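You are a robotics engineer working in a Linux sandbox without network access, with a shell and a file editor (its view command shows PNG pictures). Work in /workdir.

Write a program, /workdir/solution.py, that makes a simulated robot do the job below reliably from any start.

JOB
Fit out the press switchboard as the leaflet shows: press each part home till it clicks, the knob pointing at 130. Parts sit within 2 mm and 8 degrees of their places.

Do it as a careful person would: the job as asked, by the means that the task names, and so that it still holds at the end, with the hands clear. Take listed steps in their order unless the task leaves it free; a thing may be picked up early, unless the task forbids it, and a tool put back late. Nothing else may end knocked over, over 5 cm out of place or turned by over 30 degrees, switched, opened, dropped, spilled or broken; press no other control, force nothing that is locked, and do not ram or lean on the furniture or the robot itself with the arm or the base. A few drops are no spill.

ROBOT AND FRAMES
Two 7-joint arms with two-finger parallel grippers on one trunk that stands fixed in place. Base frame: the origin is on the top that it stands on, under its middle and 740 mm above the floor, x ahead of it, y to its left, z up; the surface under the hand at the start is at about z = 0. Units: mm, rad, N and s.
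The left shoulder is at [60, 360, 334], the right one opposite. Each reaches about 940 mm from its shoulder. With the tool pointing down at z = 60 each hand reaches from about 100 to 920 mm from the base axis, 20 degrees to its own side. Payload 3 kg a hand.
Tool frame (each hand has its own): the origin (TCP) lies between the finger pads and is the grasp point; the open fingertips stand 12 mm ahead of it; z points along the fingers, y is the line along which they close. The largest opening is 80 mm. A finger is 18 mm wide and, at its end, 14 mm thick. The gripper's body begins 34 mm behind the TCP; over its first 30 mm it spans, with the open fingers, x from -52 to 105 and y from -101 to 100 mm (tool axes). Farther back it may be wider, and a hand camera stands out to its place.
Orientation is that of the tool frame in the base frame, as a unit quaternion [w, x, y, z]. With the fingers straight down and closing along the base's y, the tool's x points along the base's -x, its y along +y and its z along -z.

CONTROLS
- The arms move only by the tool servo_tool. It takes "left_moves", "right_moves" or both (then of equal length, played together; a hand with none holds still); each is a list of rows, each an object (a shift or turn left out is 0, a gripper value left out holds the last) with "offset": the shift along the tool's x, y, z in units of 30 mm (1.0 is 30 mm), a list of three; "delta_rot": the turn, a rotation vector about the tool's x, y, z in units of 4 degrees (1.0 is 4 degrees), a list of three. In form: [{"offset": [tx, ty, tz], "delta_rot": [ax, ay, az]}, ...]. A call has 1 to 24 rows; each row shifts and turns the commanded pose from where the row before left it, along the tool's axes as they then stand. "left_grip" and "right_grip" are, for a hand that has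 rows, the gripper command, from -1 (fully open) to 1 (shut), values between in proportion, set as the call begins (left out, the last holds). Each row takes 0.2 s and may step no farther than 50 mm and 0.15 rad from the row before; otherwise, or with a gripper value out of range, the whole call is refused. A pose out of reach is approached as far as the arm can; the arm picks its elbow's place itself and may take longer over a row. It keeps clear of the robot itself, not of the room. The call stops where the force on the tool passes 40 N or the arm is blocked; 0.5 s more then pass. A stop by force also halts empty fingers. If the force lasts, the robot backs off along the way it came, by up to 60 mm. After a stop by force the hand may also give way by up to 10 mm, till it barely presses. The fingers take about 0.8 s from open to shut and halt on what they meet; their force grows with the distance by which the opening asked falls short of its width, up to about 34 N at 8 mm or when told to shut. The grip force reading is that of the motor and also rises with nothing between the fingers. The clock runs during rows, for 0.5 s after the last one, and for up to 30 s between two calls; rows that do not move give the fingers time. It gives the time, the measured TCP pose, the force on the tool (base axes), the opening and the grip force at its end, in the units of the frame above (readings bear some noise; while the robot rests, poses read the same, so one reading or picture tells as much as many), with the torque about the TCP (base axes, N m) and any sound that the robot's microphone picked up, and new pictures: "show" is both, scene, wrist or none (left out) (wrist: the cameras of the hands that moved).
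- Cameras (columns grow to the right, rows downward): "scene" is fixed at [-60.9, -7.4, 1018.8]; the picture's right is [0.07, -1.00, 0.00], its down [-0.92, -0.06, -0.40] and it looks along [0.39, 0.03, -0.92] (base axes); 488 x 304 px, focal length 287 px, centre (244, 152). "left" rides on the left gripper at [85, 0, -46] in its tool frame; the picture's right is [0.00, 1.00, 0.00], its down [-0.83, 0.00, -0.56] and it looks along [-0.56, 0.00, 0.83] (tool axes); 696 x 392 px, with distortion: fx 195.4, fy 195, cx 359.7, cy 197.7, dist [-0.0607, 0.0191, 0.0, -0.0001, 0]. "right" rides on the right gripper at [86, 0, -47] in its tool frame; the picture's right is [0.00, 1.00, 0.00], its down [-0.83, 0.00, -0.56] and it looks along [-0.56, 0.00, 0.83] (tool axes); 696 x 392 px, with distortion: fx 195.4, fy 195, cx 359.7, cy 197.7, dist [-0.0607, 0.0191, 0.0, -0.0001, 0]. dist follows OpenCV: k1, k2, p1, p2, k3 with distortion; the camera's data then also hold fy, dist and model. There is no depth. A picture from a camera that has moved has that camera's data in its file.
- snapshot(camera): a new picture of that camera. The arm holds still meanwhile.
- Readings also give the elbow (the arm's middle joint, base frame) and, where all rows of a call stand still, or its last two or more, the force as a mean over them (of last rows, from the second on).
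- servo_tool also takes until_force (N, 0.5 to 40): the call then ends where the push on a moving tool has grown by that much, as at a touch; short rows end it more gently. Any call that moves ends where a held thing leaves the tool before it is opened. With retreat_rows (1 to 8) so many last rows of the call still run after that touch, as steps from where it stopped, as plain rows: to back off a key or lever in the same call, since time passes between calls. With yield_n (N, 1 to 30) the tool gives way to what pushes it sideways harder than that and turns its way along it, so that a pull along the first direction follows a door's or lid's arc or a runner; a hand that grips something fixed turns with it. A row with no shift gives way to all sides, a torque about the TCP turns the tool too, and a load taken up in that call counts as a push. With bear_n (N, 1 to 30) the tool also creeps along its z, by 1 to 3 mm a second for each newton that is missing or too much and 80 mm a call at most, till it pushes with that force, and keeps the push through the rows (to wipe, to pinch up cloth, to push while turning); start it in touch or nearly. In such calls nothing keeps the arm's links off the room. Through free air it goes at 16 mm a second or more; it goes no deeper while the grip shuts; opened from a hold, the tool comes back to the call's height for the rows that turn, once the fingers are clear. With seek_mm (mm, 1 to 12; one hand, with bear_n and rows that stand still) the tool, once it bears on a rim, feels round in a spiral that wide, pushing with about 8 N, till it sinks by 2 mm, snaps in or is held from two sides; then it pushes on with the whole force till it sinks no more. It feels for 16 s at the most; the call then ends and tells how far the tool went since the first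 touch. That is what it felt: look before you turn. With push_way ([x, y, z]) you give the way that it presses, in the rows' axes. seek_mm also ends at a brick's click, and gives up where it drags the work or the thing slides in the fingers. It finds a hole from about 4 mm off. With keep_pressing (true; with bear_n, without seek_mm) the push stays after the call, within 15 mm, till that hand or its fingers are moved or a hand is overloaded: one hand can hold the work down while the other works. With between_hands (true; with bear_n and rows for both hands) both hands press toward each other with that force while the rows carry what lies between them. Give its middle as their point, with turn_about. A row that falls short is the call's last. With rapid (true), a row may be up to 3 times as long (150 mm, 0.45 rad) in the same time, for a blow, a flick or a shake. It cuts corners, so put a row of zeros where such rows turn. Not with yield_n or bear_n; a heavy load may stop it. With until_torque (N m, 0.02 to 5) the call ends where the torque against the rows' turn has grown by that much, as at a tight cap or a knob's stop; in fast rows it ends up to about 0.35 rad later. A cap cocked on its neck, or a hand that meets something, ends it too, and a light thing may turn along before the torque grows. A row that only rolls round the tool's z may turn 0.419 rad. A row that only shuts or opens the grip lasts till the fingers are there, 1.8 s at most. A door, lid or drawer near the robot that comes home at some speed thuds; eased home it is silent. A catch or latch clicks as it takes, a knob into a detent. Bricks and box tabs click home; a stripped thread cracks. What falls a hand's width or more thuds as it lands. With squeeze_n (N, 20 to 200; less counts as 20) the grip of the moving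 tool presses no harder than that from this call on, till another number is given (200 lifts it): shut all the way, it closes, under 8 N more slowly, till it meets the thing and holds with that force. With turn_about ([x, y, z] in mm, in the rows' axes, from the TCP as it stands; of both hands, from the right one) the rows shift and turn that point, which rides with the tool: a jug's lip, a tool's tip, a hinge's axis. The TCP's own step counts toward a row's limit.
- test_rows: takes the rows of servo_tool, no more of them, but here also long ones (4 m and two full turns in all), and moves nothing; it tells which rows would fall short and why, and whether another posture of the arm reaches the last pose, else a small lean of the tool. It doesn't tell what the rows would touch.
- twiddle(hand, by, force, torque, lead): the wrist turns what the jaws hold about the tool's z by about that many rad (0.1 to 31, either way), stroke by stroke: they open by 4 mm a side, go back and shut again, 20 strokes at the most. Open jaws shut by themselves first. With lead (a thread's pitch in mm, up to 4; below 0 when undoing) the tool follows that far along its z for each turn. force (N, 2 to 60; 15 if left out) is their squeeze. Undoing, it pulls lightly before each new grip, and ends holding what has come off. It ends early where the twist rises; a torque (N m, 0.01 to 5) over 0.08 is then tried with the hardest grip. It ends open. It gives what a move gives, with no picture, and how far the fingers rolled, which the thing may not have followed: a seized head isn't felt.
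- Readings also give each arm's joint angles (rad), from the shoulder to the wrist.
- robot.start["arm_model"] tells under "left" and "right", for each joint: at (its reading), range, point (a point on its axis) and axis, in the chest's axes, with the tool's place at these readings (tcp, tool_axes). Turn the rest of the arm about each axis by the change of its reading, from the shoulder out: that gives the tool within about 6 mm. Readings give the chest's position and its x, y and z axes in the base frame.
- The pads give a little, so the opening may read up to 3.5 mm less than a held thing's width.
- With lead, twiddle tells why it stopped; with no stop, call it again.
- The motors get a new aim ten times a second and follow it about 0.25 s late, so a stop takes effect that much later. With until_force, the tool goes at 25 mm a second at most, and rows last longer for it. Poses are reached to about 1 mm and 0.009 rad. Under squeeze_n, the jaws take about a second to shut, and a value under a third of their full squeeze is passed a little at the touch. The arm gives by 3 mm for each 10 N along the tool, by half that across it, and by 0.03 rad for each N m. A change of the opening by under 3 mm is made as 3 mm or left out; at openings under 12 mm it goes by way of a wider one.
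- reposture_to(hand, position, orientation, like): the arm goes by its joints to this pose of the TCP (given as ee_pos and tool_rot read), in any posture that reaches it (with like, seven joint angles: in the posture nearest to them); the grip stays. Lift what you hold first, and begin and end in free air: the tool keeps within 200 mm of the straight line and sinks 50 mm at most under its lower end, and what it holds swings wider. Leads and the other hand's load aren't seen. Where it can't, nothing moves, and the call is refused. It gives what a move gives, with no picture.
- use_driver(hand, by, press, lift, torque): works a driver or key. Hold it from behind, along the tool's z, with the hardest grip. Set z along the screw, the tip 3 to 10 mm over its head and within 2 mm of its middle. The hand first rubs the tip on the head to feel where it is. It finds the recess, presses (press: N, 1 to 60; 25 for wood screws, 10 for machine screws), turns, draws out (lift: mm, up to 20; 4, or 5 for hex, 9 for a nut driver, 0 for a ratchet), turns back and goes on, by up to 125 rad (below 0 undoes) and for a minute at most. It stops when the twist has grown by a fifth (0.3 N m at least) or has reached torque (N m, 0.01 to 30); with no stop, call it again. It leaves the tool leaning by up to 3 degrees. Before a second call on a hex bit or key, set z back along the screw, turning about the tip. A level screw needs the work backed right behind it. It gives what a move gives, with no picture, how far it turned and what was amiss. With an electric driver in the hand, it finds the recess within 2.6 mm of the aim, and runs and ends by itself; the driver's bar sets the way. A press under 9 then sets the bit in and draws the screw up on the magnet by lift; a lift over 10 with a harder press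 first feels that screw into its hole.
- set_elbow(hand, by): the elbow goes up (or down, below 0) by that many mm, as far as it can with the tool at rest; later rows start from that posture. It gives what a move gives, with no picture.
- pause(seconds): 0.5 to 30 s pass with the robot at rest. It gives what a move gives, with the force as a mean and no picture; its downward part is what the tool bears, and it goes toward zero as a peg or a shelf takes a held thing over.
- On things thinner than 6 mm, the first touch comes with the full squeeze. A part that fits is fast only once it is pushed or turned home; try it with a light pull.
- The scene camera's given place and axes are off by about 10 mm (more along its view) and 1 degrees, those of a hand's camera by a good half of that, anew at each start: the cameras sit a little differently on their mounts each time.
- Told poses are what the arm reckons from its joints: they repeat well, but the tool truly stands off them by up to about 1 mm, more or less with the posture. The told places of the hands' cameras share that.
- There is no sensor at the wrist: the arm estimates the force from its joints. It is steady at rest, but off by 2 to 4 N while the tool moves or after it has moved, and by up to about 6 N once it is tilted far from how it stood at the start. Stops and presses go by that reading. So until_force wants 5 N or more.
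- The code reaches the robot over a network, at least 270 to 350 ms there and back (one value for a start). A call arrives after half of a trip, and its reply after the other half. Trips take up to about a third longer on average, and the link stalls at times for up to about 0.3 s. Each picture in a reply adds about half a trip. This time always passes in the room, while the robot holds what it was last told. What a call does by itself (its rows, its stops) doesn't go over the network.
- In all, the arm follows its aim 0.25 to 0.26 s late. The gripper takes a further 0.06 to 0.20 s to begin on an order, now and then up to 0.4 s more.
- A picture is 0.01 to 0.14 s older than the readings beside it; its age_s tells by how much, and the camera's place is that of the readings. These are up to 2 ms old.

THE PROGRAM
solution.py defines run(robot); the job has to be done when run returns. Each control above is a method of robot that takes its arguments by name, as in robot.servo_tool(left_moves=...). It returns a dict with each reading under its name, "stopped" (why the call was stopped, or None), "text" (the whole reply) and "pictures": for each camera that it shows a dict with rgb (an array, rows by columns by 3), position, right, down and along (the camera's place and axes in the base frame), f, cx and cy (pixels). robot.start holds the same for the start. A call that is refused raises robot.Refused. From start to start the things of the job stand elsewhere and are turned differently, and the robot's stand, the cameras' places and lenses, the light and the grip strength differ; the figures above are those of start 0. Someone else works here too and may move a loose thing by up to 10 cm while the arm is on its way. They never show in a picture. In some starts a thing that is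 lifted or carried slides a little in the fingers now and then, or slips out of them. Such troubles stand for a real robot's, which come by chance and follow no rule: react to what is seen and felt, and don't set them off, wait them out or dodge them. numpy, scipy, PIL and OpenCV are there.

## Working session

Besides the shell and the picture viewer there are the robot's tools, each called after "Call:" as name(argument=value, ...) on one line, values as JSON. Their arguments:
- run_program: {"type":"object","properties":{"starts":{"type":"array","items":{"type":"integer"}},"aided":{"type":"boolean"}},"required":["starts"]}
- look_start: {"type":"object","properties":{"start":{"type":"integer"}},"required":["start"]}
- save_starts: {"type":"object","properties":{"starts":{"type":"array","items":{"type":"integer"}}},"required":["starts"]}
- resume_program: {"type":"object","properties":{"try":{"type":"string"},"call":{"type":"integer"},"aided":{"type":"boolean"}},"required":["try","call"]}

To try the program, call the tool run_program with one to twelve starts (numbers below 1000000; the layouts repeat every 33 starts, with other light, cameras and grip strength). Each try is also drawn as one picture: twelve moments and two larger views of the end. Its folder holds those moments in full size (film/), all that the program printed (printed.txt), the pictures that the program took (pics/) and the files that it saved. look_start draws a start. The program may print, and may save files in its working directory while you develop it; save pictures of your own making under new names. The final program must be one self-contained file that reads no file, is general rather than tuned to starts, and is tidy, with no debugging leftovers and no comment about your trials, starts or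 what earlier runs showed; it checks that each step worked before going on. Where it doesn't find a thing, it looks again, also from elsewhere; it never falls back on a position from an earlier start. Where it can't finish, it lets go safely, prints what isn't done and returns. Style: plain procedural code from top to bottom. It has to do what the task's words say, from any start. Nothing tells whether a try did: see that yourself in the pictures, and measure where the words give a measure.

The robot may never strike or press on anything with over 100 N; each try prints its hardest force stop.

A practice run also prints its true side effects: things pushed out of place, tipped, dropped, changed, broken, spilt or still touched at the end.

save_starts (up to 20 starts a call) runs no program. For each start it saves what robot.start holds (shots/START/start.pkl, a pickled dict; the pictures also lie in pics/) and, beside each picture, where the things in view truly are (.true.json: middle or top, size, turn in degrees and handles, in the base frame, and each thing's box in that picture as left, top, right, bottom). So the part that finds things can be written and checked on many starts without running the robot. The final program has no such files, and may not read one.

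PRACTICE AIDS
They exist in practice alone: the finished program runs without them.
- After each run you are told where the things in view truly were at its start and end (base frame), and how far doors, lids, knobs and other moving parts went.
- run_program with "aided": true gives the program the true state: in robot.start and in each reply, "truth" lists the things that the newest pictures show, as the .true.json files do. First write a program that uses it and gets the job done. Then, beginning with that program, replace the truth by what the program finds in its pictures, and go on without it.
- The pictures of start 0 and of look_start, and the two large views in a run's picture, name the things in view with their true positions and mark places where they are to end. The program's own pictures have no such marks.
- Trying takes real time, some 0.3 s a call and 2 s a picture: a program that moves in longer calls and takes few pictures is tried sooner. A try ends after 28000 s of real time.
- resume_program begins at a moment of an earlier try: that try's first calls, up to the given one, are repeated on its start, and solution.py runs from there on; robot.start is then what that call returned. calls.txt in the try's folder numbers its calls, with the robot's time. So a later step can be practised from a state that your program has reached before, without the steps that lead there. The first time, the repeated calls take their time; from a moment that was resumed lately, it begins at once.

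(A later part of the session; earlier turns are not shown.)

```bash
cd /workdir; cat dev/p1_geom.py dev/p2_models.py
```

```text
"""Fit out the press switchboard: two fuse carriers, relay, timer, two lamps, knob and cover.

The hand cameras are calibrated on the switchboard. Then, in the leaflet's order, each part is located by
fitting its shape to pictures, taken in a grip that lets it be turned upright, measured again in the hand,
felt into its socket, pressed home and checked. A part that no grip can bring there is first laid down anew.
Lengths are in mm, angles in rad, poses are 4 x 4 matrices.
"""
import functools
import itertools

import cv2
import numpy as np
from scipy.spatial import ConvexHull, cKDTree
from scipy.spatial.transform import Rotation

HANDS = ("left", "right")
UP = np.array([0.0, 0.0, 1.0])


# ---------------------------------------------------------------- poses

def unit(v):
    v = np.asarray(v, float)
    return v / np.maximum(np.linalg.norm(v, axis=-1, keepdims=True), 1e-12)


def turn(vector):
    return Rotation.from_rotvec(vector).as_matrix()


def turn_vector(rot):
    return Rotation.from_matrix(rot).as_rotvec()


def about(axis, angle):
    """Turns about x (0), y (1) or z (2), for one angle or an array of them."""
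    c, s = np.cos(angle), np.sin(angle)
    i, j = (axis + 1) % 3, (axis + 2) % 3
    rot = np.zeros(np.shape(angle) + (3, 3))
    rot[..., axis, axis] = 1
    rot[..., i, i], rot[..., i, j], rot[..., j, i], rot[..., j, j] = c, -s, s, c
    return rot


def pose(position=(0, 0, 0), rot=None):
    out = np.eye(4)
    out[:3, 3] = position
    if rot is not None:
        out[:3, :3] = rot
    return out


def inverse(a):
    return pose(-a[:3, :3].T @ a[:3, 3], a[:3, :3].T)


def carry(a, points):
    return np.asarray(points, float) @ a[:3, :3].T + a[:3, 3]


def shifted(a, by):
    return pose(a[:3, 3] + by, a[:3, :3])


def nudged(frame, change, centre):
    """A pose after a shift and a turn about a centre, both given in the base axes."""
    rot = turn(change[3:])
    return pose(centre + rot @ (frame[:3, 3] - centre) + change[:3], rot @ frame[:3, :3])


def gap(a, b):
    """Distance and angle between two poses."""
    return np.linalg.norm(a[:3, 3] - b[:3, 3]), np.linalg.norm(turn_vector(a[:3, :3].T @ b[:3, :3]))


def lattice(*axes):
    return np.array(list(itertools.product(*axes)), float)


def block(low, high, frame=None):
    """A box-shaped obstacle: its pose and half sizes."""
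    low, high = np.array(low, float), np.array(high, float)
    middle = pose((low + high) / 2)
    return (middle if frame is None else frame @ middle), (high - low) / 2


def clearance(points, blocks, radii=0.0, far=60.0):
    """For point sets (..., n, 3), the least distance of each set from the blocks, up to far."""
    flat = points.reshape(-1, 3).astype(np.float32)
    reach = far + np.max(radii)
    least = np.full(len(flat), reach, np.float32)
    low, high = flat.min(0) - reach, flat.max(0) + reach
    for frame, half in blocks:
        span = np.abs(frame[:3, :3]) @ half
        if np.any(frame[:3, 3] - span > high) or np.any(frame[:3, 3] + span < low):
            continue
        local = frame[:3, :3].T.astype(np.float32) @ flat.T
        local -= (frame[:3, 3] @ frame[:3, :3]).astype(np.float32)[:, None]
        over = np.abs(local) - half.astype(np.float32)[:, None]
        inside = np.minimum(over.max(0), 0)
        np.maximum(over, 0, out=over)
        np.minimum(least, np.sqrt((over * over).sum(0)) + inside, out=least)
    return np.minimum((least.reshape(points.shape[:-1]) - radii).min(-1), far)


# ---------------------------------------------------------------- shapes

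def solid(points, colour):
    """A convex solid of one colour."""
    hull = ConvexHull(points)
    points = np.asarray(points, float)[hull.vertices]
    middle = (points.min(0) + points.max(0)) / 2
    return {"points": points, "planes": np.unique(hull.equations.round(5), axis=0), "colour": colour,
            "middle": middle, "radius": np.linalg.norm(points - middle, axis=1).max()}


def box(x, y, z0, z1, colour, at=(0, 0), edge=0.0):
    """A box of x by y between two heights, its edges rounded by edge."""
    core = lattice((edge - x / 2, x / 2 - edge), (edge - y / 2, y / 2 - edge), (z0 + edge, z1 - edge))
    bulge = unit([way for way in lattice(*[(-1, 0, 1)] * 3) if way.any()]) * edge * 1.03
    return solid((core[:, None] + bulge).reshape(-1, 3) + [*at, 0], colour)


def prism(outline, z0, z1, colour, at=(0, 0)):
    return solid([[x + at[0], y + at[1], z] for x, y in outline for z in (z0, z1)], colour)


def lathe(profile, colour, at=(0, 0), sides=24):
    """A round solid from (diameter, height) pairs."""
    angles = np.arange(sides) * 2 * np.pi / sides
    grow = 2 / (1 + np.cos(np.pi / sides))
    return solid([[at[0] + grow * d / 2 * np.cos(a), at[1] + grow * d / 2 * np.sin(a), z]
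                  for d, z in profile for a in angles], colour)


def bevelled(x, y, cut=3.5):
    return [(sx * (x / 2 - a), sy * (y / 2 - cut + a)) for sx in (-1, 1) for sy in (-1, 1) for a in (0, cut)]


def pins(places):
    return [lathe([(3.6, 0), (3.6, -10), (2.4, -11)], "brass", at, 8) for at in places]


def lamp(colour):
    return [lathe([(22, 0), (20.3, 13.5), (18, 16.5), (13, 18)], colour), lathe([(12.2, 0), (12.2, -9.5), (10, -11)], "brass")]


# Each part in its own frame: the origin on the face that it sits on, the axes those of the switchboard.
RELAY_PINS, TIMER_PINS = [(10, 8), (10, -8), (-10, 0)], [(12, 13), (12, -13), (-12, 6), (-12, -6)]
SHAPES = {
    "fuse": [box(60, 24, 0, 8, "white", edge=1.5), box(44, 14.4, 5, 26, "white", edge=2.5)]
    + [box(9.6, 2.2, -11, 0, "brass", (x, 0), 0.6) for x in (-19, 19)],
    "relay": [box(36, 30, 0, 42, "orange", edge=2), prism([(10.5, 0), (-8.5, 9), (-8.5, -9)], 41.5, 42.4, "white"),
              box(0.7, 24, 15, 27, "label", (-17.9, 0))] + pins(RELAY_PINS),
    "timer": [box(44, 44, 0, 56, "blue", edge=2), lathe([(33, 55.5), (33, 56.3)], "white"),
              prism([(15.7, 0), (-0.8, 2.9), (-0.8, -2.9)], 56, 56.5, "red"), box(0.7, 36, 22, 34, "label", (-21.9, 0))]
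    + pins(TIMER_PINS),
    "red lamp": lamp("red"),
    "green lamp": lamp("green"),
    "knob": [lathe([(32, 0.2), (32, 12), (30, 18.5), (28, 19.7)], "black"), lathe([(27, 19), (27, 20)], "face"),
             lathe([(31, 0), (31, 1)], "face"), box(11.7, 2.6, 19, 20.3, "white", (7.8, 0)),
             lathe([(6.6, -0.1), (6.6, 1)], "hole", sides=12)],
    "cover": [box(29, 59, 0, 22, "yellow", edge=0.6), box(23, 53, -0.1, 0, "hollow")]}
ROUND = ("red lamp", "green lamp", "knob")
HULLS = {kind: solid(np.vstack([shape["points"] for shape in shapes]), None) for kind, shapes in SHAPES.items()}
# How each part shows from afar: its hue, the height of its middle and its area.
LOOKS = {"fuse": ("grey", 21, 1150), "relay": ("orange", 25, 1650), "timer": ("blue", 34, 2400),
         "red lamp": ("red", 18, 350), "green lamp": ("green", 18, 400), "knob": ("grey", 17, 520),
         "cover": ("yellow", 23, 1900)}
# The directions, in a part's own frame, that point down when it lies on a flat top.
SIDES = [(1, 0, 0), (-1, 0, 0), (0, 1, 0), (0, -1, 0)]
RESTS = {"fuse": [(0, 0.961, 0.276), (0, -0.961, 0.276), (0, 0, 1)], "relay": SIDES + [(0, 0, 1)],
         "timer": SIDES + [(0, 0, 1), (0, 0, -1)], "red lamp": [(0.998, 0, 0.07), (0, 0, 1)],
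         "green lamp": [(0.998, 0, 0.07), (0, 0, 1)], "knob": [(1, 0, 0), (0, 0, 1), (0, 0, -1)],
         "cover": SIDES + [(0, 0, 1), (0, 0, -1)]}

# The switchboard's frame lies on the table under its middle. The seats stand in the leaflet's order.
SEATS = [("fuse", (40, 62, 66)), ("fuse", (40, 112, 66)), ("relay", (45, -10, 66)), ("timer", (45, -92, 66)),
         ("red lamp", (-48, 112, 65)), ("green lamp", (-48, 62, 65)), ("knob", (-52, -10, 55)),
         ("cover", (-52, -92, 52))]
MAT_TOP, STAND_TOP, PANEL_TOP, SOCKET_TOP = 12.0, 26.0, 52.0, 66.0
STANDS = [(36, 30, (60, 300)), (44, 44, (60, 210)), (64, 26, (-55, 205)), (64, 26, (-55, 270)),
          (24, 24, (-65, -200)), (24, 24, (-65, -260))]
SLOTS = [(40 + x, y) for y in (62, 112) for x in (-19, 19)]
HOLES = [(45 + x, y - 10) for x, y in RELAY_PINS] + [(45 + x, y - 92) for x, y in TIMER_PINS]
PANEL = box(190, 280, MAT_TOP - 1, PANEL_TOP, "panel", edge=3)
FITTINGS = ([prism(bevelled(68, 28), PANEL_TOP, SOCKET_TOP, "white", (40, y)) for y in (62, 112)]
            + [prism(bevelled(42, 36), PANEL_TOP, SOCKET_TOP, "brown", (45, -10)),
               prism(bevelled(50, 50), PANEL_TOP, SOCKET_TOP, "brown", (45, -92)),
               box(21.5, 50, PANEL_TOP, 66, "white", (-52, -92), 1),
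               lathe([(6, PANEL_TOP), (6, 64.5)], "brass", (-52, -10))]
            + [lathe([(24, PANEL_TOP), (24, 65)], "panel", (-48, y)) for y in (62, 112)])
MARKS = ([box(10.5, 3, 65.5, 66.1, "hole", at) for at in SLOTS]
         + [lathe([(4, 65.5), (4, 66.1)], "hole", at, 10) for at in HOLES]
         + [lathe([(13.6, 64.5), (13.6, 65.4)], "hole", (-48, y)) for y in (62, 112)]
         + [lathe([(15.6, PANEL_TOP), (15.6, 54.2)], "brass", (-52, -10))]
         + [lathe([(8.2, 66), (8.2, 67.6)], "brass", (-52, y - 92), 12) for y in (-16, 0, 16)])
SWITCHBOARD = [PANEL] + FITTINGS + MARKS
UNDERLAY = [box(280, 760, 0, MAT_TOP, "mat")] + [box(x, y, MAT_TOP, STAND_TOP, "wood", at) for x, y, at in STANDS]
LEAFLET = solid(carry(pose([165, 0, 0], about(1, np.radians(27))), lattice((0, 5), (-480, 60), (0, 300))), "label")
TRAY = (-158, 490, 0), (188, 835, 41)
SHORTS = [((190, 205, 0), (380, 245, 48)), ((150, 242, 0), (380, 290, 74)), ((147, 285, 0), (380, 350, 90)),
          ((166, 345, 0), (380, 405, 96)), ((198, 345, 0), (380, 465, 120))]


def middle_of(kind, at):
    return carry(at, HULLS[kind]["middle"])


def rest_ways(kind, down):
    """The part's resting directions; those of a round part turned toward a given one."""
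    spin = about(2, np.arctan2(down[1], down[0]) if kind in ROUND else 0.0)
    return unit(RESTS[kind]) @ spin.T


def on_panel(board, place, margin=0):
    return np.all(np.abs(carry(inverse(board), place)[:2]) - margin < [95, 140])


def ground_under(board, place):
    local = carry(inverse(board), place)
    height = PANEL_TOP if on_panel(board, place) else MAT_TOP * np.all(np.abs(local[:2]) < [140, 380])
    return carry(board, [local[0], local[1], height])[2]


def laid(kind, rot, down, place, ground):
    """The pose nearest to rot in which a direction of the part points down, its middle over a place on the ground."""
    rot = Rotation.align_vectors([-UP], [rot @ down])[0].as_matrix() @ rot
    origin = place - rot @ HULLS[kind]["middle"]
    return pose([origin[0], origin[1], ground + (HULLS[kind]["points"] @ down).max()], rot)


def bounds(shape, frame):
    return block(shape["points"].min(0), shape["points"].max(0), frame)


def part_blocks(kind, at):
    return [bounds(shape, at) for shape in SHAPES[kind] if np.ptp(shape["points"], axis=0).min() > 1.5]


def obstacles(job, without=None, give=0):
    """Blocks for the bench, the camera's post, the wall with its shelf and all that stands on the bench.

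    The shorts and the leaflet, whose outlines are rough, may be taken to give way by some mm.
    """
    blocks = [block([-300, -1500, -60], [900, 1500, 0]), block([-110, -45, 0], [85, 45, 120]),
              block([-200, -25, 0], [10, 35, 1100])]
    if job["board"] is None:
        return blocks + [block([150, -1500, 0], [900, 1500, 130]), block([540, -1500, 0], [900, 1500, 270]),
                         block([670, -1500, 0], [900, 1500, 900]), block([360, -1500, 665], [900, 1500, 900])]
    board = job["board"]
    blocks += [block([355, -1500, 0], [500, 1500, 1200], board), block([50, -510, 665], [400, 510, 1000], board),
               block([-900, -1500, 0], [500, -1150, 1200], board)]
    bracket = board @ pose([150, 0, 667], about(1, np.radians(35)))
    blocks += [block([0, y - 30, -10], [280, y + 30, 100], bracket) for y in (-378, 378)]
    blocks += [bounds(shape, board) for shape in UNDERLAY + [PANEL] + FITTINGS]
    leaflet = board @ pose([142 + min(give, 22), 0, 0], about(1, np.radians(27)))
    blocks += [block([0, -480, 0], [60, 60, 300], leaflet), block(*TRAY, board)]
    blocks += [block(np.add(low, [give, 0, 0]), high - give * UP, board) for low, high in SHORTS]
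    for part in job["parts"]:
        if part is not without and part["pose"] is not None:
            blocks += part_blocks(part["kind"], part["pose"])
    return blocks


def airspace(job):
    """The obstacles for moves through the air: also a layer in which a loose part might lie anywhere."""
    return obstacles(job) + [block([-300, -1500, -60], [900, 1500, 75])]
```

```bash
cd /workdir; cat dev/p3_arm.py
```

```text
# ---------------------------------------------------------------- the arms' geometry

SHOULDER = {"left": np.array([60.0, 360.0, 334.0]), "right": np.array([60.0, -360.0, 334.0])}
SENSE = {"left": np.array([-1, 1, -1, 1, -1, 1, -1.0]), "right": np.ones(7)}
UPPER_ARM, FOREARM, WRIST = np.array([82.5, 0, 316]), np.array([-82.5, 0, 384]), np.array([-88.0, 0, 207])
JOINT_LOW = np.array([-2.862, -1.728, -2.862, 0.105, -2.862, -0.576, -3.648])
JOINT_HIGH = np.array([2.862, 1.728, 2.862, 3.037, 2.862, 2.6, 2.077])
PARKED = np.array([-1.1, -0.65, 0.0, 2.4, 0.0, 1.39, -0.8])
CAMERA = pose([85, 0, -46], np.array([[0, 1, 0], [-0.8266, 0, -0.5628], [-0.5628, 0, 0.8266]]).T)

# Balls (x, y, z, radius) that cover the links, each in the frame that it rides on.
LINK_BALLS = [np.array(balls, float) for balls in (
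    [[-85, 0, -290, 91], [-10, 0, -280, 91], [0, 0, -190, 66], [0, 0, -110, 64]],
    [[0, -60, -10, 66], [0, 60, 0, 66], [0, 0, 0, 62]],
    [[0, 15, 85, 62], [0, 0, 165, 60], [20, 15, 240, 62], [82, 52, 316, 60], [82, -52, 316, 60]],
    [[-65, -15, 75, 62], [-82, 0, 160, 58]],
    [[0, 45, -160, 48], [0, 80, -85, 42], [0, 70, 0, 56], [0, 0, 0, 56]],
    [[-88, 0, -20, 52], [-88, 0, 25, 48], [-88, 0, 65, 46]],
    [[0, y, z, 30] for y in (-78, -39, 0, 39, 78) for z in (-58, -98)]
    + [[0, 65, -142, 30], [-32, 0, -66, 26], [88, 0, -64, 25], [50, 0, -86, 12]]
    + [[0, y, z, 15] for y in (-52, -18, 18, 52) for z in (-22, 0)])]
RADII = np.concatenate([balls[:, 3] for balls in LINK_BALLS])
LINK_OF = np.concatenate([[i] * len(balls) for i, balls in enumerate(LINK_BALLS)])
WRIST_BALL = np.nonzero(LINK_OF == 4)[0][-1]
SELF_PAIRS = np.nonzero(LINK_OF[None] >= LINK_OF[:, None] + np.where(LINK_OF[:, None] < 2, 3, 4))


def hand_points(width):
    """Points on the two fingers, opened to this width, and on the rest of the hand, in the tool frame."""
    sections = [(12, 7, 0, 13), (9.5, 9, 0, 14), (2, 9, 0, 14), (-6, 9, 0, 15), (-15, 10, 9, 21), (-25, 10.5, 12, 26),
                (-34, 10.5, 2, 26)]
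    fingers = np.vstack([lattice((-x, 0, x), side * (width / 2 + np.linspace(inner, outer, 3)), [z])
                         for z, x, inner, outer in sections for side in (-1, 1)])
    along = np.linspace(-102, 102, 17)
    ring = np.linspace(0, 2 * np.pi, 12, endpoint=False)
    body = np.vstack([
        lattice((-17, 0, 17), along, [-34]), lattice((-20, 20), along, (-42, -58, -75, -92, -110)),
        lattice((-52, -42, -33), (-17, -6, 6, 17), [-46]), lattice([-52], (-17, -6, 6, 17), (-58, -70, -83)),
        carry(pose([88, 0, -63], CAMERA[:3, :3]), lattice((-15, 0, 15), (-13, 0, 13), (-13, 0, 13))),
        [[35, 0, -88], [50, 0, -82], [65, 0, -76]],
        np.column_stack([44 * np.cos(ring), 44 * np.sin(ring), np.full(12, -116)])])
    return fingers, body


def link_frames(hand, joints):
    """Places and axes of the links, from the foot to the tool, for postures (n, 7)."""
    q = np.atleast_2d(joints) * SENSE[hand]
    shoulder = np.broadcast_to(SHOULDER[hand], (len(q), 3))
    first = about(2, q[:, 0])
    upper = first @ about(1, q[:, 1]) @ about(2, q[:, 2])
    elbow = shoulder + upper @ UPPER_ARM
    fore = upper @ about(1, q[:, 3])
    wrist = elbow + fore @ FOREARM
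    fifth = fore @ about(2, q[:, 4])
    sixth = fifth @ about(1, q[:, 5])
    return [(shoulder, np.broadcast_to(np.eye(3), first.shape)), (shoulder, first), (shoulder, upper), (elbow, fore),
            (wrist, fifth), (wrist, sixth), (wrist + sixth @ WRIST, sixth @ about(2, q[:, 6]))]


def tool_pose(hand, joints):
    place, rot = link_frames(hand, joints)[-1]
    return pose(place[0], rot[0])


def ball_places(hand, joints):
    return np.concatenate([place[:, None] + balls[:, :3] @ rot.transpose(0, 2, 1)
                           for (place, rot), balls in zip(link_frames(hand, joints), LINK_BALLS)], 1)


def postures(hand, tool, steps=72):
    """All postures that reach a tool pose, for a row of angles of the last joint."""
    q7 = np.linspace(JOINT_LOW[6] + 0.08, JOINT_HIGH[6] - 0.08, steps) * SENSE[hand][6]
    sixth = tool[:3, :3] @ about(2, -q7)
    reach = tool[:3, 3] - sixth @ WRIST - SHOULDER[hand]
    a, b = np.linalg.norm(UPPER_ARM), np.linalg.norm(FOREARM)
    cos_bend = ((reach ** 2).sum(1) - a * a - b * b) / (2 * a * b)
    q4 = np.arccos(np.clip(cos_bend, -1, 1)) + np.arctan2(82.5, 316) + np.arctan2(82.5, 384)
    in_fore = about(1, -q4) @ UPPER_ARM + FOREARM
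    in_sixth = np.einsum("nji,nj->ni", sixth, reach)
    sin5 = -in_sixth[:, 1] / in_fore[:, 0]
    valid = (np.abs(cos_bend) < 1) & (np.abs(sin5) < 1)
    q4, q7, sixth, in_fore, in_sixth, sin5 = (v[valid] for v in (q4, q7, sixth, in_fore, in_sixth, sin5))
    found = []
    for q5 in (np.arcsin(sin5), np.pi - np.arcsin(sin5)):
        q6 = np.arctan2(in_fore[:, 0] * np.cos(q5), in_fore[:, 2]) - np.arctan2(in_sixth[:, 0], in_sixth[:, 2])
        upper = sixth @ about(1, -q6) @ about(2, -q5) @ about(1, -q4)
        for s in (1, -1):
            found.append(np.column_stack([
                np.arctan2(s * upper[:, 1, 2], s * upper[:, 0, 2]), s * np.arccos(np.clip(upper[:, 2, 2], -1, 1)),
                np.arctan2(s * upper[:, 2, 1], -s * upper[:, 2, 0]), q4, q5, q6, q7]))
    q = np.vstack(found) * SENSE[hand]
    q[:, :6] = (q[:, :6] + np.pi) % (2 * np.pi) - np.pi
    return q[np.all((q > JOINT_LOW + 0.05) & (q < JOINT_HIGH - 0.05), axis=1)]


def joints_of(job, hand):
    return np.array(job["now"][hand + "_joint angles"])


def other(hand):
    return HANDS[1 - HANDS.index(hand)]


def room_left(hand, joints, blocks, other_joints, links=7):
    """Least distance of the arm's first links from the room, and the room that the arm has from the robot itself."""
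    balls = ball_places(hand, joints).astype(np.float32)
    moving = (LINK_OF > 1) & (LINK_OF < links)
    to_room = clearance(balls[:, moving], blocks, RADII[moving])
    i, j = SELF_PAIRS
    to_self = (np.linalg.norm(balls[:, i] - balls[:, j], axis=2) - RADII[i] - RADII[j]).min(1)
    others = ball_places(other(hand), other_joints)[0].astype(np.float32)
    squares = (balls ** 2).sum(2)[:, :, None] + (others ** 2).sum(1) - 2 * balls @ others.T
    to_other = (np.sqrt(np.maximum(squares, 0)) - RADII[:, None] - RADII - 25 * (LINK_OF > 0)).min((1, 2))
    wrist = balls[:, WRIST_BALL]
    to_shoulder, to_trunk = np.linalg.norm(wrist - SHOULDER[other(hand)], axis=1), np.linalg.norm(wrist[:, :2], axis=1)
    return to_room, np.min([to_self - 10, to_other - 15, to_shoulder - 262, to_trunk - 203], axis=0)


def to_feet(places):
    """How far some places are from the nearer arm's foot, on the level."""
    return np.min([np.linalg.norm((places - foot)[..., :2], axis=-1) for foot in SHOULDER.values()], axis=0)


def off_feet(tools):
    """At which of some tool poses the hand keeps clear of both arms' feet."""
    balls, clear = LINK_BALLS[-1], np.ones(len(tools), bool)
    for shoulder in SHOULDER.values():
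        near = np.linalg.norm((tools[:, :3, 3] - shoulder)[:, :2], axis=1) < 280
        places = balls[:, :3] @ tools[near, :3, :3].transpose(0, 2, 1) + tools[near, None, :3, 3] - shoulder
        for *middle, radius in LINK_BALLS[0]:
            clear[near] &= np.all(np.linalg.norm(places - middle, axis=2) - balls[:, 3] > radius + 22, axis=1)
    return clear


def strain(hand, joints, blocks):
    """How awkward postures are: near limits, stretched, elbow low or close to something. Infinite if unsafe."""
    to_room, to_robot = room_left(hand, joints, blocks, PARKED, links=6)
    margin = np.minimum(joints - JOINT_LOW, JOINT_HIGH - joints)
    frames = link_frames(hand, joints)
    cost = (np.maximum(0, 1 - margin / 0.35) ** 2).sum(1) * 2 + np.maximum(0, 1.2 - joints[:, 3]) * 3
    cost += np.maximum(0, 560 - frames[3][0][:, 2]) / 200 + joints ** 2 @ [0.1, 0, 0.1, 0, 0.05, 0, 0]
    cost += np.maximum(0, 0.4 - joints[:, 5]) * 3
    across = -np.sign(SHOULDER[hand][1]) * frames[4][0][:, 1]
    cost += np.maximum(0, across - 120) / 70 + np.maximum(0, 45 - to_room) / 25 + np.maximum(0, 45 - to_robot) / 25
    return np.where((to_room > 12) & (to_robot > 12), cost, np.inf)


def rated_postures(hand, tools, blocks):
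    """The postures at the first of some nearby tool poses from which the rest can be reached, and their strain."""
    costs = later = None
    for tool in tools[::-1]:
        q = postures(hand, tool)
        own = strain(hand, q, blocks) if len(q) else np.zeros(0)
        if later is not None:
            change = np.abs(q[:, None] - later[None]).max(2)
            onward = np.where(change < 0.7, costs + np.maximum(0, change - 0.3) * 3, np.inf)
            own = np.maximum(own, onward.min(1, initial=np.inf))
        costs, later = own[np.isfinite(own)], q[np.isfinite(own)]
        if not len(later):
            break
    return later, costs


def best_posture(hand, tools, blocks, near=PARKED, pull=0.25):
    """The easiest of those postures, drawn toward a given one, and its cost; None if there is none."""
    q, costs = rated_postures(hand, tools, blocks)
    costs = costs + pull * np.linalg.norm(q - near, axis=1)
    return (q[costs.argmin()], costs.min()) if len(q) else (None, np.inf)


# ---------------------------------------------------------------- moving

def measured(job, hand):
    w, x, y, z = job["now"][hand + "_tool_rot"]
    return pose(job["now"][hand + "_ee_pos"] + job["shift"][hand], Rotation.from_quat([x, y, z, w]).as_matrix())


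def opening(job, hand):
    return job["now"][hand + "_gripper_width"]


def let_slip(job, hand):
    """Whether a part that the hand had taken has left it."""
    return bool(job["held"][hand]) and opening(job, hand) < 0.3 * job["held"][hand]


def note_reply(job, hand, reply, aim):
    """Keep a reply and the pose that the hand is now told to hold; True if it got there."""
    job["now"] = reply
    if reply.get("heard"):
        job["heard"].append(str(reply["heard"]))
        log(job, "    heard", reply["heard"], __import__("sys")._getframe(2).f_code.co_name, __import__("sys")._getframe(3).f_code.co_name)  # DEV
    distance, angle = gap(aim, measured(job, hand))
    arrived = not reply["stopped"] and distance < 4 and angle < 0.04
    job["aim"][hand] = aim if arrived else measured(job, hand)
    return arrived


def rows_through(job, hand, tools):
    steps = [inverse(a) @ b for a, b in zip([job["aim"][hand], *tools], tools)]
    return {hand + "_moves": [{"offset": (step[:3, 3] / 30).tolist(),
                               "delta_rot": (np.degrees(turn_vector(step[:3, :3])) / 4).tolist()} for step in steps]}


def line_to(job, hand, goal, step):
    """Poses on the straight line from the tool's to a goal, about step mm apart."""
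    start = job["aim"][hand]
    distance, angle = gap(start, goal)
    count = int(np.clip(np.ceil(max(distance / step, angle / 0.1)), 1, 24))
    change = np.append(goal[:3, 3] - start[:3, 3], turn_vector(goal[:3, :3] @ start[:3, :3].T))
    return [nudged(start, change * (k + 1) / count, start[:3, 3]) for k in range(count)]


def follow(job, hand, tools, **options):
    """Take the tool through some poses, one a row; True if it got to the last."""
    try:
        return note_reply(job, hand, job["robot"].servo_tool(**rows_through(job, hand, tools), **options), tools[-1])
    except job["robot"].Refused:
        log(job, "rows refused", hand, __import__("sys").exc_info()[1])  # DEV
        return False


def move(job, hand, goal, step=20.0, **options):
    return follow(job, hand, line_to(job, hand, goal, step), **options)


def in_reach(job, hand, goal):
    """Whether the arm itself reckons that it can go straight to a goal."""
    reply = job["robot"].test_rows(**rows_through(job, hand, line_to(job, hand, goal, 10)))
    if "fall short" in reply["text"]: log(job, "out of reach", hand, np.round(joints_of(job, hand), 2).tolist(), goal[:3, 3], reply["text"][:150])  # DEV
    return "fall short" not in reply["text"]


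def hold_still(job, hand, rows=1, **options):
    return note_reply(job, hand, job["robot"].servo_tool(**{hand + "_moves": [{}] * rows}, **options), job["aim"][hand])


def set_opening(job, hand, width, **options):
    hold_still(job, hand, **{hand + "_grip": float(np.clip(1 - width / 40, -1, 1))}, **options)


def ways_free(job, hand, starts, ends, blocks):
    """Which straight ways through the joints keep clear, or as clear as their ends let them.

    A held part also stays low and over the bench.
    """
    share = np.linspace(0, 1, int(np.abs(ends - starts).max() / 0.09) + 3)
    q = (starts[:, None] * (1 - share[:, None]) + ends[:, None] * share[:, None]).reshape(-1, 7)
    rooms = list(room_left(hand, q, blocks, joints_of(job, other(hand))))
    if job["held"][hand]:
        place, rot = link_frames(hand, q)[-1]
        on_board = carry(inverse(job["board"]), place)
        rooms += [clearance((place + rot[:, :, 2] * 10)[:, None], blocks, 40.0),
                  np.minimum(on_board - [-330, -480, 0], [300, 700, 450] - on_board).min(1)]
    free, slope = np.ones(len(starts), bool), 20 * np.maximum(np.abs(ends - starts).max(1, keepdims=True) - 0.5, 0)
    for room, wanted in zip(rooms, (30, 18, 15, 0)):
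        room = room.reshape(len(starts), -1)
        easing = np.minimum(room[:, :1] + slope * share, room[:, -1:] + slope * (1 - share)) - 4
        free &= np.all(room >= np.minimum(wanted, easing), axis=1)
    return free


def shortened(job, hand, path, blocks):
    """A row of postures without those that can be left out; the first is dropped too."""
    if len(path) < 2:
        return []
    free = ways_free(job, hand, np.tile(path[0], (len(path) - 1, 1)), np.array(path[1:]), blocks)
    farthest = np.nonzero(free)[0].max(initial=0) + 1
    return [path[farthest]] + shortened(job, hand, path[farthest:], blocks)


def find_path(job, hand, start, goal, blocks):
    """Postures to go through, the goal last, found by growing trees from both ends; None if there is no way."""
    random, trees = np.random.default_rng(0), ([[start]], [[goal]])
    easy, tried = np.array([0, -0.1, 0, 2.0, 0, 1.1, 0]), set()
    for spread in np.linspace(0.1, 0.7, 10):
        pairs = sorted(set(itertools.product(*(range(len(tree)) for tree in trees))) - tried,
                       key=lambda pair: np.linalg.norm(trees[0][pair[0]][-1] - trees[1][pair[1]][-1]))[:40]
        tried.update(pairs)
        joined = [trees[0][i] + trees[1][j][::-1] for i, j in pairs]
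        ends = np.array([(trees[0][i][-1], trees[1][j][-1]) for i, j in pairs]).reshape(-1, 2, 7)
        free = ways_free(job, hand, ends[:, 0], ends[:, 1], blocks) if pairs else []
        if np.any(free):
            path = min(itertools.compress(joined, free), key=lambda p: np.linalg.norm(np.diff(p, axis=0), axis=1).sum())
            return shortened(job, hand, path, blocks)
        for tree in trees:
            share, lift = random.uniform(0, 1, (2, 50, 1))
            via = start * (1 - share) + goal * share
            via += (easy - via) * lift * [0.3, 1, 0.6, 1, 0.6, 1, 0] + random.normal(0, spread, via.shape)
            tips = np.array([branch[-1] for branch in tree])
            distances, nearest = cKDTree(tips).query(via)
            via = tips[nearest] + (via - tips[nearest]) * np.minimum(1, 1.2 / distances)[:, None]
            via = np.clip(via, JOINT_LOW + 0.15, JOINT_HIGH - 0.15)
            to_room, to_robot = room_left(hand, via, blocks, joints_of(job, other(hand)))
            good = (to_room > 35) & (to_robot > 20) & ways_free(job, hand, tips[nearest], via, blocks)
            tree += [tree[k] + [q] for k, q in zip(nearest[good], via[good])]
    return None


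def level_path(job, hand, start, goal, blocks):
    """Postures, the goal last, that carry the tool low and in short steps round the arm's foot; None if there are none."""
    ends, rots = link_frames(hand, np.array([start, goal]))[-1]
    count = int(max(np.linalg.norm(ends[1] - ends[0]) / 110, np.abs(goal - start).max() / 0.55)) + 2
    first, last = (ends - SHOULDER[hand]) @ [1, 1j, 0]
    for lift, (bulge, droop) in itertools.product((15, 35, 60, 90, 130), ((0, 0), (0.25, 0), (0.25, 0.6))):
        paths, costs = start[None, None], np.zeros(1)
        for share in np.arange(1, count) / count:
            place = first * (last / first) ** share * (1 + bulge * np.sin(np.pi * share))
            place = SHOULDER[hand] * [1, 1, 0] + [place.real, place.imag, ends[:, 2].max() + lift]
            rot = tool_pose(hand, start + (goal - start) * share)[:3, :3]
            ahead = rots[0, :, 2] * (1 - share) + rots[1, :, 2] * share - droop * UP
            options = postures(hand, pose(place, Rotation.align_vectors([ahead], [rot[:, 2]])[0].as_matrix() @ rot))
            to_room, to_robot = room_left(hand, options, blocks, PARKED) if len(options) else (0, 0)
            options = options[(to_room > 25) & (to_robot > 15)].reshape(-1, 7)
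            if not len(options):
                break
            totals = costs + ((options[:, None] - paths[:, -1]) ** 2).sum(2)
            paths, costs = np.concatenate([paths[totals.argmin(1)], options[:, None]], 1), totals.min(1)
        else:
            path = np.vstack([paths[(costs + ((paths[:, -1] - goal) ** 2).sum(1)).argmin()], goal])
            if np.abs(np.diff(path, axis=0)).max() < 1.9 and ways_free(job, hand, path[:-1], path[1:], blocks).all():
                return list(path[1:])
    return None


def glide(job, hand, joints, tool):
    """The tool's way of a move by the joints, gone in rows; given up where the elbow comes near something."""
    start = joints_of(job, hand)
    postures_on_way = np.linspace(start, joints, int(np.abs(joints - start) @ [20, 20, 15, 15, 8, 8, 8]) + 2)[1:]
    tools = [tool_pose(hand, q) for q in postures_on_way[:-1]] + [tool]
    for first in range(0, len(tools), 12):
        arrived = follow(job, hand, tools[first:first + 12], until_force=20)
        if not arrived or room_left(hand, joints_of(job, hand), obstacles(job), PARKED, links=5)[0] < 20:
            log(job, "glide failed", hand, job["now"]["stopped"], brief(measured(job, hand), tools[min(first + 11, len(tools) - 1)]))  # DEV
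            return False
    return True


def swing(job, hand, joints, tool):
    """One move by the joints, halved while the tool would stray far from a straight line."""
    start = joints_of(job, hand)
    places = link_frames(hand, np.linspace(start, joints, 9))[-1][0]
    stray = np.linalg.norm(places - np.linspace(places[0], places[-1], 9), axis=1).max()
    if stray > 150 or places[:, 2].min() < min(places[0, 2], places[-1, 2]) - 35:
        middle = (start + joints) / 2
        if not swing(job, hand, middle, tool_pose(hand, middle)):
            return False
    x, y, z, w = Rotation.from_matrix(tool[:3, :3]).as_quat().tolist()
    try:
        reply = job["robot"].reposture_to(hand=hand, position=(tool[:3, 3] - job["shift"][hand]).tolist(),
                                          orientation=[w, x, y, z], like=joints.tolist())
    except job["robot"].Refused:
        log(job, "refused", hand, np.round(start, 2).tolist(), np.round(joints, 2).tolist(), __import__("sys").exc_info()[1])  # DEV
        return glide(job, hand, joints, tool)
    if reply["stopped"]:  # DEV
        log(job, "swing stopped", hand, np.round(joints, 2), reply[hand + "_joint angles"], reply["stopped"])  # DEV
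    return note_reply(job, hand, reply, tool)


def is_parked(job, hand):
    return np.abs(joints_of(job, hand) - PARKED).max() < 0.4


def park(job, hand):
    for _ in range(4):
        if is_parked(job, hand) or travel(job, hand, PARKED):
            return
        move(job, hand, shifted(job["aim"][hand], np.clip(400 - job["aim"][hand][2, 3], 0, 60) * UP), until_force=15)


def travel(job, hand, joints, tool=None):
    """Bring the arm to a posture through free air, the other arm parked first; True if it got there."""
    if joints is not PARKED:
        park(job, other(hand))
    if not is_parked(job, other(hand)) and room_left(hand, joints, [], joints_of(job, other(hand)))[1] < 18:
        log(job, "other arm in the way", hand)  # DEV
        return False
    way = job, hand, joints_of(job, hand), joints, airspace(job)
    path = job["held"][hand] and level_path(*way) or find_path(*way)
    if job["held"][hand]: log(job, "  carry", level_path(*way) is not None, path and [tool_pose(hand, q)[:3, 3].round().tolist() for q in path])  # DEV
    if path is None:
        log(job, "no path", hand, np.round(joints_of(job, hand), 2).tolist(), np.round(joints, 2).tolist())  # DEV
        return False
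    tools = [tool_pose(hand, q) for q in path[:-1]] + [tool_pose(hand, joints) if tool is None else tool]
    for q, at in zip(path, tools):
        before = joints_of(job, hand)
        if not swing(job, hand, q, at):
            if job["now"]["stopped"] and not let_slip(job, hand):
                swing(job, hand, before, tool_pose(hand, before))
            return False
    return True


def viewpoints(job, hand, eye, target, blocks):
    """Ways to hold the camera at eye with the target in view and clear of the fingers, the easiest first."""
    ahead = unit(np.asarray(target, float) - eye)
    base = unit(np.cross(ahead, [0.3, 1, 0.1]))
    found = []
    for roll in np.arange(12) * np.pi / 6:
        right = turn(ahead * roll) @ base
        for nod in (0.05, 0.4):
            camera = pose(eye, np.column_stack([right, np.cross(ahead, right), ahead]) @ about(0, -nod))
            tool = camera @ inverse(CAMERA)
            tool[:3, :3] = turn(turn_vector(tool[:3, :3]))
            hand_balls = LINK_BALLS[-1]
            if clearance(carry(tool, hand_balls[:, :3]), blocks, hand_balls[:, 3]) < 22:
                continue
            joints, cost = best_posture(hand, [tool], blocks, joints_of(job, hand))
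            if joints is not None:
                found.append((cost + nod, joints, tool))
    return sorted(found, key=lambda way: way[0])
```

```bash
cd /workdir; sed -n 1,290p dev/p4_vision.py
```

```text
# ---------------------------------------------------------------- pictures

TONES = {"panel": (1.66, 0, 0.03), "white": (1.78, 0, 0.02), "label": (1.7, 0.02, 0.04), "mat": (1.49, -0.27, 0),
         "wood": (1.57, 0.28, 0.04), "brown": (1.44, 0.3, -0.03), "brass": (1.5, 0.65, 0.3), "hole": (1.05, 0.08, 0),
         "orange": (1.49, 0.87, 0.14), "blue": (1.5, -0.62, -0.05), "red": (1.4, 0.88, -0.48), "hand": (1.6, 0, 0),
         "green": (1.42, -0.25, 0.7), "black": (1.25, 0, 0), "face": (1.42, 0, 0), "yellow": (1.55, 1.0, 0.55),
         "hollow": (1.38, 1.25, 0.65)}
# Gloss fades a colour along a curve in the plane of the two hue axes.
HUES = {"mat": [(-0.33, 0), (-0.17, 0)], "wood": [(0.17, 0.03), (0.3, 0.02), (0.42, 0.09)],
        "grey": [(-0.02, 0.01), (0.02, 0.04)], "cloth": [(-0.22, -0.1), (-0.4, -0.15)],
        "orange": [(0.3, -0.09), (0.65, 0.03), (1.4, 0.4)], "yellow": [(0.42, 0.2), (1.4, 0.85)],
        "red": [(0.2, -0.2), (0.9, -0.5), (1.3, -0.45)], "green": [(-0.12, 0.25), (-0.2, 0.6), (-0.5, 1.0)],
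        "blue": [(-0.47, -0.07), (-1.0, 0)]}
TAKEN_FOR = {"grey": ("panel", "white", "black", "face", "hole", "brown"), "orange": ("brown",), "yellow": ("brass",)}
TONE_AXES = np.array([[0.12, 0.12, 0.12], [0.7, 0, -0.7], [-0.5, 1, -0.5]], np.float32).T
TABLE = box(780, 1600, -30, 0, "wood", (-25, 270))
FINGER = [solid(lattice((-9, 9), (0, 14), (-6, 12)), "hand"),
          solid(np.vstack([lattice((-9.5, 9.5), (0, 15), [-6]), lattice((-10.5, 10.5), (12, 26), [-25])]), "hand"),
          solid(np.vstack([lattice((-11, 11), (12, 27), [-25]), lattice((-11, 11), (0, 27), [-36])]), "hand")]
PALM = box(38, 206, -115, -32, "hand")


def tone(rgb):
    """Brightness (given little weight), red against blue and green against both, on a log scale."""
    return np.log(np.asarray(rgb, np.float32) + 8) @ TONE_AXES


def told_camera(picture):
    axes = np.column_stack([picture["right"], picture["down"], picture["along"]])
    return pose(picture["position"], turn(turn_vector(axes)))


def take_view(job, hand):
    picture = job["robot"].snapshot(camera=hand)["pictures"][hand]
    told = shifted(told_camera(picture), job["shift"][hand])
    view = {"hand": hand, "rgb": picture["rgb"].astype(np.float32), "told": told, "tool": told @ job["camera to tool"][hand],
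            "width": opening(job, hand), "bend": picture["dist"][:2],
            "focal": np.array([picture["f"], picture["fy"]]), "centre": np.array([picture["cx"], picture["cy"]])}
    keep_view(job, view)  # DEV
    return view


def camera_of(job, view):
    return view["told"] @ job["mount"][view["hand"]]


def bend(view, flat):
    square = np.minimum((flat * flat).sum(-1, keepdims=True), 6)
    return 1 + view["bend"][0] * square + view["bend"][1] * square * square


def project(view, camera, points):
    local = (np.asarray(points, float) - camera[:3, 3]) @ camera[:3, :3]
    flat = local[..., :2] / np.maximum(local[..., 2:], 1)
    return flat * bend(view, flat) * view["focal"] + view["centre"]


def rays_through(view, camera, pixels):
    flat = seen = (pixels - view["centre"]) / view["focal"]
    for _ in range(6):
        flat = seen / bend(view, flat)
    return unit(np.concatenate([flat, np.ones_like(flat[..., :1])], -1)) @ camera[:3, :3].T


def in_picture(view, pixels, margin=2):
    return np.all((pixels > margin) & (pixels < np.array(view["rgb"].shape[1::-1]) - 1 - margin), axis=-1)


def sample(image, pixels):
    return cv2.remap(image, np.clip(pixels, -9, 9999).astype(np.float32), None, cv2.INTER_LINEAR,
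                     borderMode=cv2.BORDER_REPLICATE)


def hand_in(view):
    """The solids of the hand that carries the camera."""
    return [([PALM], view["tool"])] + [
        (FINGER, view["tool"] @ pose([0, side * view["width"] / 2, 0], about(2, (side < 0) * np.pi))) for side in (-1, 1)]


def cast(groups, eye, rays):
    """For each ray, the distance to the first solid that it meets and that solid's number (-1 for none)."""
    depth, hit, first = np.full(len(rays), np.inf), np.full(len(rays), -1), 0
    for shapes, frame in groups:
        start, ways = (eye - frame[:3, 3]) @ frame[:3, :3], rays @ frame[:3, :3]
        towards = np.array([shape["middle"] for shape in shapes]) - start
        spare = (towards ** 2).sum(1) - [shape["radius"] ** 2 for shape in shapes]
        close = np.maximum(towards @ ways.T, 0) ** 2 > spare[:, None]
        for k in np.nonzero(close.any(1))[0]:
            which, planes = np.nonzero(close[k])[0], shapes[k]["planes"]
            rate = planes[:, :3] @ ways[which].T + 1e-12
            reach = -(planes[:, :3] @ start + planes[:, 3])[:, None] / rate
            enter, leave = np.where(rate < 0, reach, -np.inf).max(0), np.where(rate > 0, reach, np.inf).min(0)
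            nearer = (enter < leave) & (enter > 0) & (enter < depth[which])
            depth[which[nearer]], hit[which[nearer]] = enter[nearer], first + k
        first += len(shapes)
    return depth, hit


# ---------------------------------------------------------------- fitting shapes to edges

def outline(view, camera, shapes, frame, others, spacing):
    """Points on the visible outlines of some solids, with the change of tone that is expected across them."""
    found = []
    for number, shape in enumerate(shapes):
        points = carry(frame, shape["points"])
        local = (points - camera[:3, 3]) @ camera[:3, :3]
        if local[:, 2].min() < 10:
            continue
        flat = local[:, :2] / local[:, 2:] * view["focal"]
        order = cv2.convexHull(flat.astype(np.float32), returnPoints=False)[:, 0]
        order = np.append(order, order[0])
        run = np.append(0, np.cumsum(np.linalg.norm(np.diff(flat[order], axis=0), axis=1)))
        count = int(np.clip(run[-1] / spacing, 8, 120))
        marks = (np.arange(count) + 0.5) * run[-1] / count
        side = np.searchsorted(run, marks) - 1
        share = ((marks - run[side]) / (run[side + 1] - run[side]))[:, None]
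        a, b = points[order[side]], points[order[side + 1]]
        found.append(np.column_stack([a + (b - a) * share, unit(b - a), np.full((count, 2), (number, run[-1] / count))]))
    found = np.vstack(found) if found else np.zeros((0, 8))
    points, number = found[:, :3], found[:, 6].astype(int)
    pixels = project(view, camera, points)
    normals = unit(project(view, camera, points + 0.05 * found[:, 3:6]) - pixels)[:, ::-1] * [1, -1]
    groups = [(shapes, frame)] + hand_in(view) + others
    colours = np.array([shape["colour"] for solids, _ in groups for shape in solids] + ["wood"])
    probes = pixels + normals * np.array([-0.6, 1.2, -3.5, 3.5])[:, None, None]
    depth, hit = (v.reshape(4, -1) for v in cast(groups, camera[:3, 3], rays_through(view, camera, probes).reshape(-1, 3)))
    distance = np.linalg.norm(points - camera[:3, 3], axis=1)
    covered = (colours[hit] == "hand") & (depth < distance + 3)
    keep = (hit[0] == number) & (colours[hit[1]] != colours[number]) & ~covered.any(0) & in_picture(view, pixels, 4)
    keep &= (depth[1] > distance - 4) & (colours[hit[1]] != "hand")
    tones = np.array([TONES[colour] for colour in colours])
    behind = tones[hit[1]]
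    if len(points):
        behind = np.where(hit[1][:, None] < 0, tone(sample(view["rgb"], (pixels + 6 * normals)[None])[0]), behind)
    return {"points": points[keep], "pixels": pixels[keep], "normals": normals[keep], "number": number[keep],
            "length": found[keep, 7], "change": (tones[number] - behind)[keep]}


def find_edges(view, edge, reach):
    """How far out along each normal the expected edge is found, and how clearly (0 to 1)."""
    steps = np.arange(-2 * reach - 4, 2 * reach + 4.1) / 2
    along = edge["normals"][:, None, ::-1] * [0.7, -0.7]
    places = edge["pixels"][:, None] + edge["normals"][:, None] * steps[:, None]
    profile = (sample(view["rgb"], places + along) + sample(view["rgb"], places - along)) / 2
    tones = tone(profile)
    change, drop = tones[:, :-4] - tones[:, 4:], np.linalg.norm(profile[:, :-4] - profile[:, 4:], axis=2)
    size = np.linalg.norm(change, axis=2)
    likeness = np.maximum((change * unit(edge["change"])[:, None]).sum(2) / (size + 1e-6), 0)
    peak = (drop[:, 1:-1] >= drop[:, :-2]) & (drop[:, 1:-1] >= drop[:, 2:])
    clear = (likeness * size / (size + 0.04 + 0.1 * np.linalg.norm(edge["change"], axis=1)[:, None]))[:, 1:-1] * peak
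    best = (clear * np.exp(-0.35 * (steps[3:-3] / reach) ** 2)).argmax(1)
    before, at, after = np.take_along_axis(drop, best[:, None] + np.arange(3), 1).T
    fine = np.clip((after - before) / np.maximum(2 * (2 * at - before - after), 1e-3), -0.5, 0.5)
    return steps[3:-3][best] + fine / 2, clear[np.arange(len(best)), best]


def fit(job, views, shapes, frame, others, reaches, spread=np.diag([30, 30, 30, 1, 1, 1]), prior=None, calibrate=False):
    """Move some solids onto their edges in the views, searching so many pixels wide in each round.

    The pose is drawn toward the prior; the columns of spread are the shifts and turns by which it may be off.
    With calibrate, the camera's mount is corrected too. Returns the pose, the share of the outline that
    was found and the evidence for the fit.
    """
    prior = frame if prior is None else prior
    slips = np.zeros((len(views), 3))
    size = 12 + 3 * len(views)
    for reach in reaches:
        rows, errors, clarity, lengths = [np.zeros((0, size))], [[]], [[]], [[]]
        for k, view in enumerate(views):
            camera = shifted(camera_of(job, view), slips[k])
            edge = outline(view, camera, shapes, frame, others, 2 + reach / 3)
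            if not len(edge["points"]):
                continue
            offset, clear = find_edges(view, edge, reach)
            moved = project(view, camera, edge["points"][:, None] + 0.1 * np.eye(3)) - edge["pixels"][:, None]
            slope = (moved * edge["normals"][:, None]).sum(2) / 0.1
            row = np.zeros((len(offset), size))
            row[:, :3], row[:, 3:6] = slope, np.cross(edge["points"] - frame[:3, 3], slope)
            if calibrate:
                row[:, 6:9] = -slope @ camera[:3, :3]
                row[:, 9:12] = -np.cross(edge["points"] - camera[:3, 3], slope) @ camera[:3, :3]
            row[:, 12 + 3 * k:15 + 3 * k] = -slope
            for pile, values in ((rows, row), (errors, offset), (clarity, clear), (lengths, edge["length"])):
                pile.append(values)
        rows, errors, clarity, lengths = (np.concatenate(pile) for pile in (rows, errors, clarity, lengths))
        mount = job["mount"][views[0]["hand"]]
        ties = np.diag([0] * 6 + [1 / 7, 1 / 7, 1 / 14, 80, 80, 80] + [1 / 0.4] * slips.size)
        ties[:6, :6] = np.linalg.inv(spread)
        strayed = ties @ np.concatenate([frame[:3, 3] - prior[:3, 3], turn_vector(frame[:3, :3] @ prior[:3, :3].T),
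                                         mount[:3, 3], turn_vector(mount[:3, :3]), slips.ravel()])
        change = np.zeros(size)
        for tolerance in np.maximum(reach * np.array([0.6, 0.4, 0.3, 0.2, 0.15]), 0.5):
            weight = lengths * clarity / (1 + ((errors - rows @ change) / tolerance) ** 2) ** 2
            change = np.linalg.solve(rows.T @ (rows * weight[:, None]) + ties.T @ ties,
                                     rows.T @ (errors * weight) - ties.T @ strayed)
        frame = nudged(frame, change[:6], frame[:3, 3])
        slips += change[12:].reshape(-1, 3)
        if calibrate:
            job["mount"][views[0]["hand"]] = mount @ pose(change[6:9], turn(change[9:12]))
    agreed = clarity * np.exp(-((errors - rows @ change) / 1.0) ** 2)
    return frame, (agreed * lengths).sum() / (lengths.sum() + 20), ((agreed - 0.3) * lengths).sum()


# ---------------------------------------------------------------- the switchboard

def spot_board(job, view):
    """The switchboard's rough pose, by matching its look from above to a picture, and how well it matches."""
    grid = lattice(np.arange(-120, 121, 4), np.arange(-168, 169, 4), [0]).reshape(61, 85, 3)
    shapes = SWITCHBOARD + UNDERLAY + [TABLE]
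    eye = np.array([0, 0, 1e4])
    hit = cast([(shapes, pose())], eye, unit(grid.reshape(-1, 3) - eye))[1]
    pattern = np.array([TONES[shape["colour"]] for shape in shapes], np.float32)[hit].reshape(grid.shape)
    tones, camera = tone(cv2.GaussianBlur(view["rgb"], (0, 0), 1)), camera_of(job, view)
    steps = np.arange(-640, 641, 4.0)
    field = np.stack([*np.meshgrid(steps, steps, indexing="ij"), np.zeros((len(steps),) * 2)], -1)
    found = []
    for yaw in np.radians(np.arange(-40, 41, 2)):
        frame = pose([camera[0, 3], camera[1, 3], PANEL_TOP], about(2, yaw))
        match = cv2.matchTemplate(sample(tones, project(view, camera, carry(frame, field))), pattern, cv2.TM_CCOEFF_NORMED)
        row, column = np.unravel_index(match.argmax(), match.shape)
        found.append((match.max(), pose(carry(frame, field[row + 30, column + 42]) * [1, 1, 0], frame[:3, :3])))
    return max(found, key=lambda entry: entry[0])[::-1]


# ---------------------------------------------------------------- finding the parts

def bench_of(job):
    """The bench with all that is fixed to it, as groups of solids."""
    return [(SWITCHBOARD + UNDERLAY + [TABLE, LEAFLET], job["board"])]


def scenery(job, without):
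    known = [part for part in job["parts"] if part["pose"] is not None and part is not without]
    return bench_of(job) + [(SHAPES[part["kind"]], part["pose"]) for part in known]


def seen_at(job, view, pixels, groups):
    """The colour and the place in the switchboard's frame of what the known things would show at some pixels."""
    camera, groups = camera_of(job, view), groups + hand_in(view)
    rays = rays_through(view, camera, pixels)
    depth, hit = cast(groups, camera[:3, 3], rays)
    colours = np.array([shape["colour"] for shapes, _ in groups for shape in shapes] + ["hand"])[hit]
    return colours, carry(inverse(job["board"]), camera[:3, 3] + rays * np.minimum(depth, 5000)[:, None])


def hue_mask(job, view, hues):
    """Where a picture has one of these hues, once its colour cast is taken from the mat, bench and panel."""
    if "hue" not in view:
        tones = tone(cv2.GaussianBlur(view["rgb"], (0, 0), 0.8))
        pixels = lattice(*(np.arange(4, size, 8) for size in tones.shape[1::-1]))
        colours, places = seen_at(job, view, pixels, bench_of(job))
        plain = np.isin(colours, ("mat", "wood", "panel")) & np.all(np.abs(places[:, :2] - [-30, 0]) < [190, 460], 1)
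        columns, rows = pixels[plain].astype(int).T
        if plain.any():
            tones -= np.median(tones[rows, columns] - [TONES[colour] for colour in colours[plain]], axis=0)
        curves = [np.vstack([np.linspace(a, b, 25) for a, b in zip(way, way[1:])]) for way in HUES.values()]
        cells = lattice(np.arange(150), np.arange(150)) / 50 - 1.5
        table = np.argmin([cKDTree(curve).query(cells)[0] for curve in curves], axis=0).reshape(150, 150)
        index = np.clip(np.round((tones[..., 1:] + 1.5) * 50), 0, 149).astype(int)
        view["hue"], view["brightness"] = table[index[..., 0], index[..., 1]], tones[..., 0]
        view["hue"][(view["hue"] == list(HUES).index("cloth")) & (view["brightness"] > 1.5)] = list(HUES).index("blue")
    return np.isin(view["hue"], [list(HUES).index(hue) for hue in hues])


def patches(job, view, part, hues):
    """The pixels of each patch of some hues that no known thing explains."""
    darkest, brightest = {"fuse": (1.3, 3), "knob": (0, 1.7)}.get(part["kind"], (0, 3))
    mask = hue_mask(job, view, hues) & (view["brightness"] > darkest) & (view["brightness"] < brightest)
    mask = cv2.morphologyEx(mask.astype(np.uint8), cv2.MORPH_OPEN, np.ones((3, 3), np.uint8))
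    pixels = np.argwhere(mask)[:, ::-1]
    colours, places = seen_at(job, view, pixels, scenery(job, part))
    known = np.isin(colours, ["hand", "label", *hues, *(colour for hue in hues for colour in TAKEN_FOR.get(hue, ()))])
    if part["kind"] == "knob":
        darker = cv2.morphologyEx(cv2.medianBlur(view["brightness"], 5), cv2.MORPH_BLACKHAT, np.ones((55, 55)))
        light = np.isin(colours, ("panel", "white")) & (places[:, 2] > PANEL_TOP - 1)
        known &= (colours != "brown") & ~(light & (darker[pixels[:, 1], pixels[:, 0]] > 0.22))
    known |= np.any(np.abs(places[:, :2] - [-10, 0]) > [340, 620], axis=1)
    mask[pixels[known, 1], pixels[known, 0]] = 0
    pixels = pixels[~known]
    labels = cv2.connectedComponents(cv2.dilate(mask, np.ones((3, 3), np.uint8)))[1][pixels[:, 1], pixels[:, 0]]
    return [pixels[labels == label] for label in np.nonzero(np.bincount(labels) > 14)[0]]


def best_apart(places):
    """Of some (score, place), those with no better one close by, best first."""
    found = []
    for score, place in sorted(places, key=lambda entry: -entry[0]):
        found += [(score, place)] * all(np.linalg.norm(place - better) > 32 for _, better in found)
```

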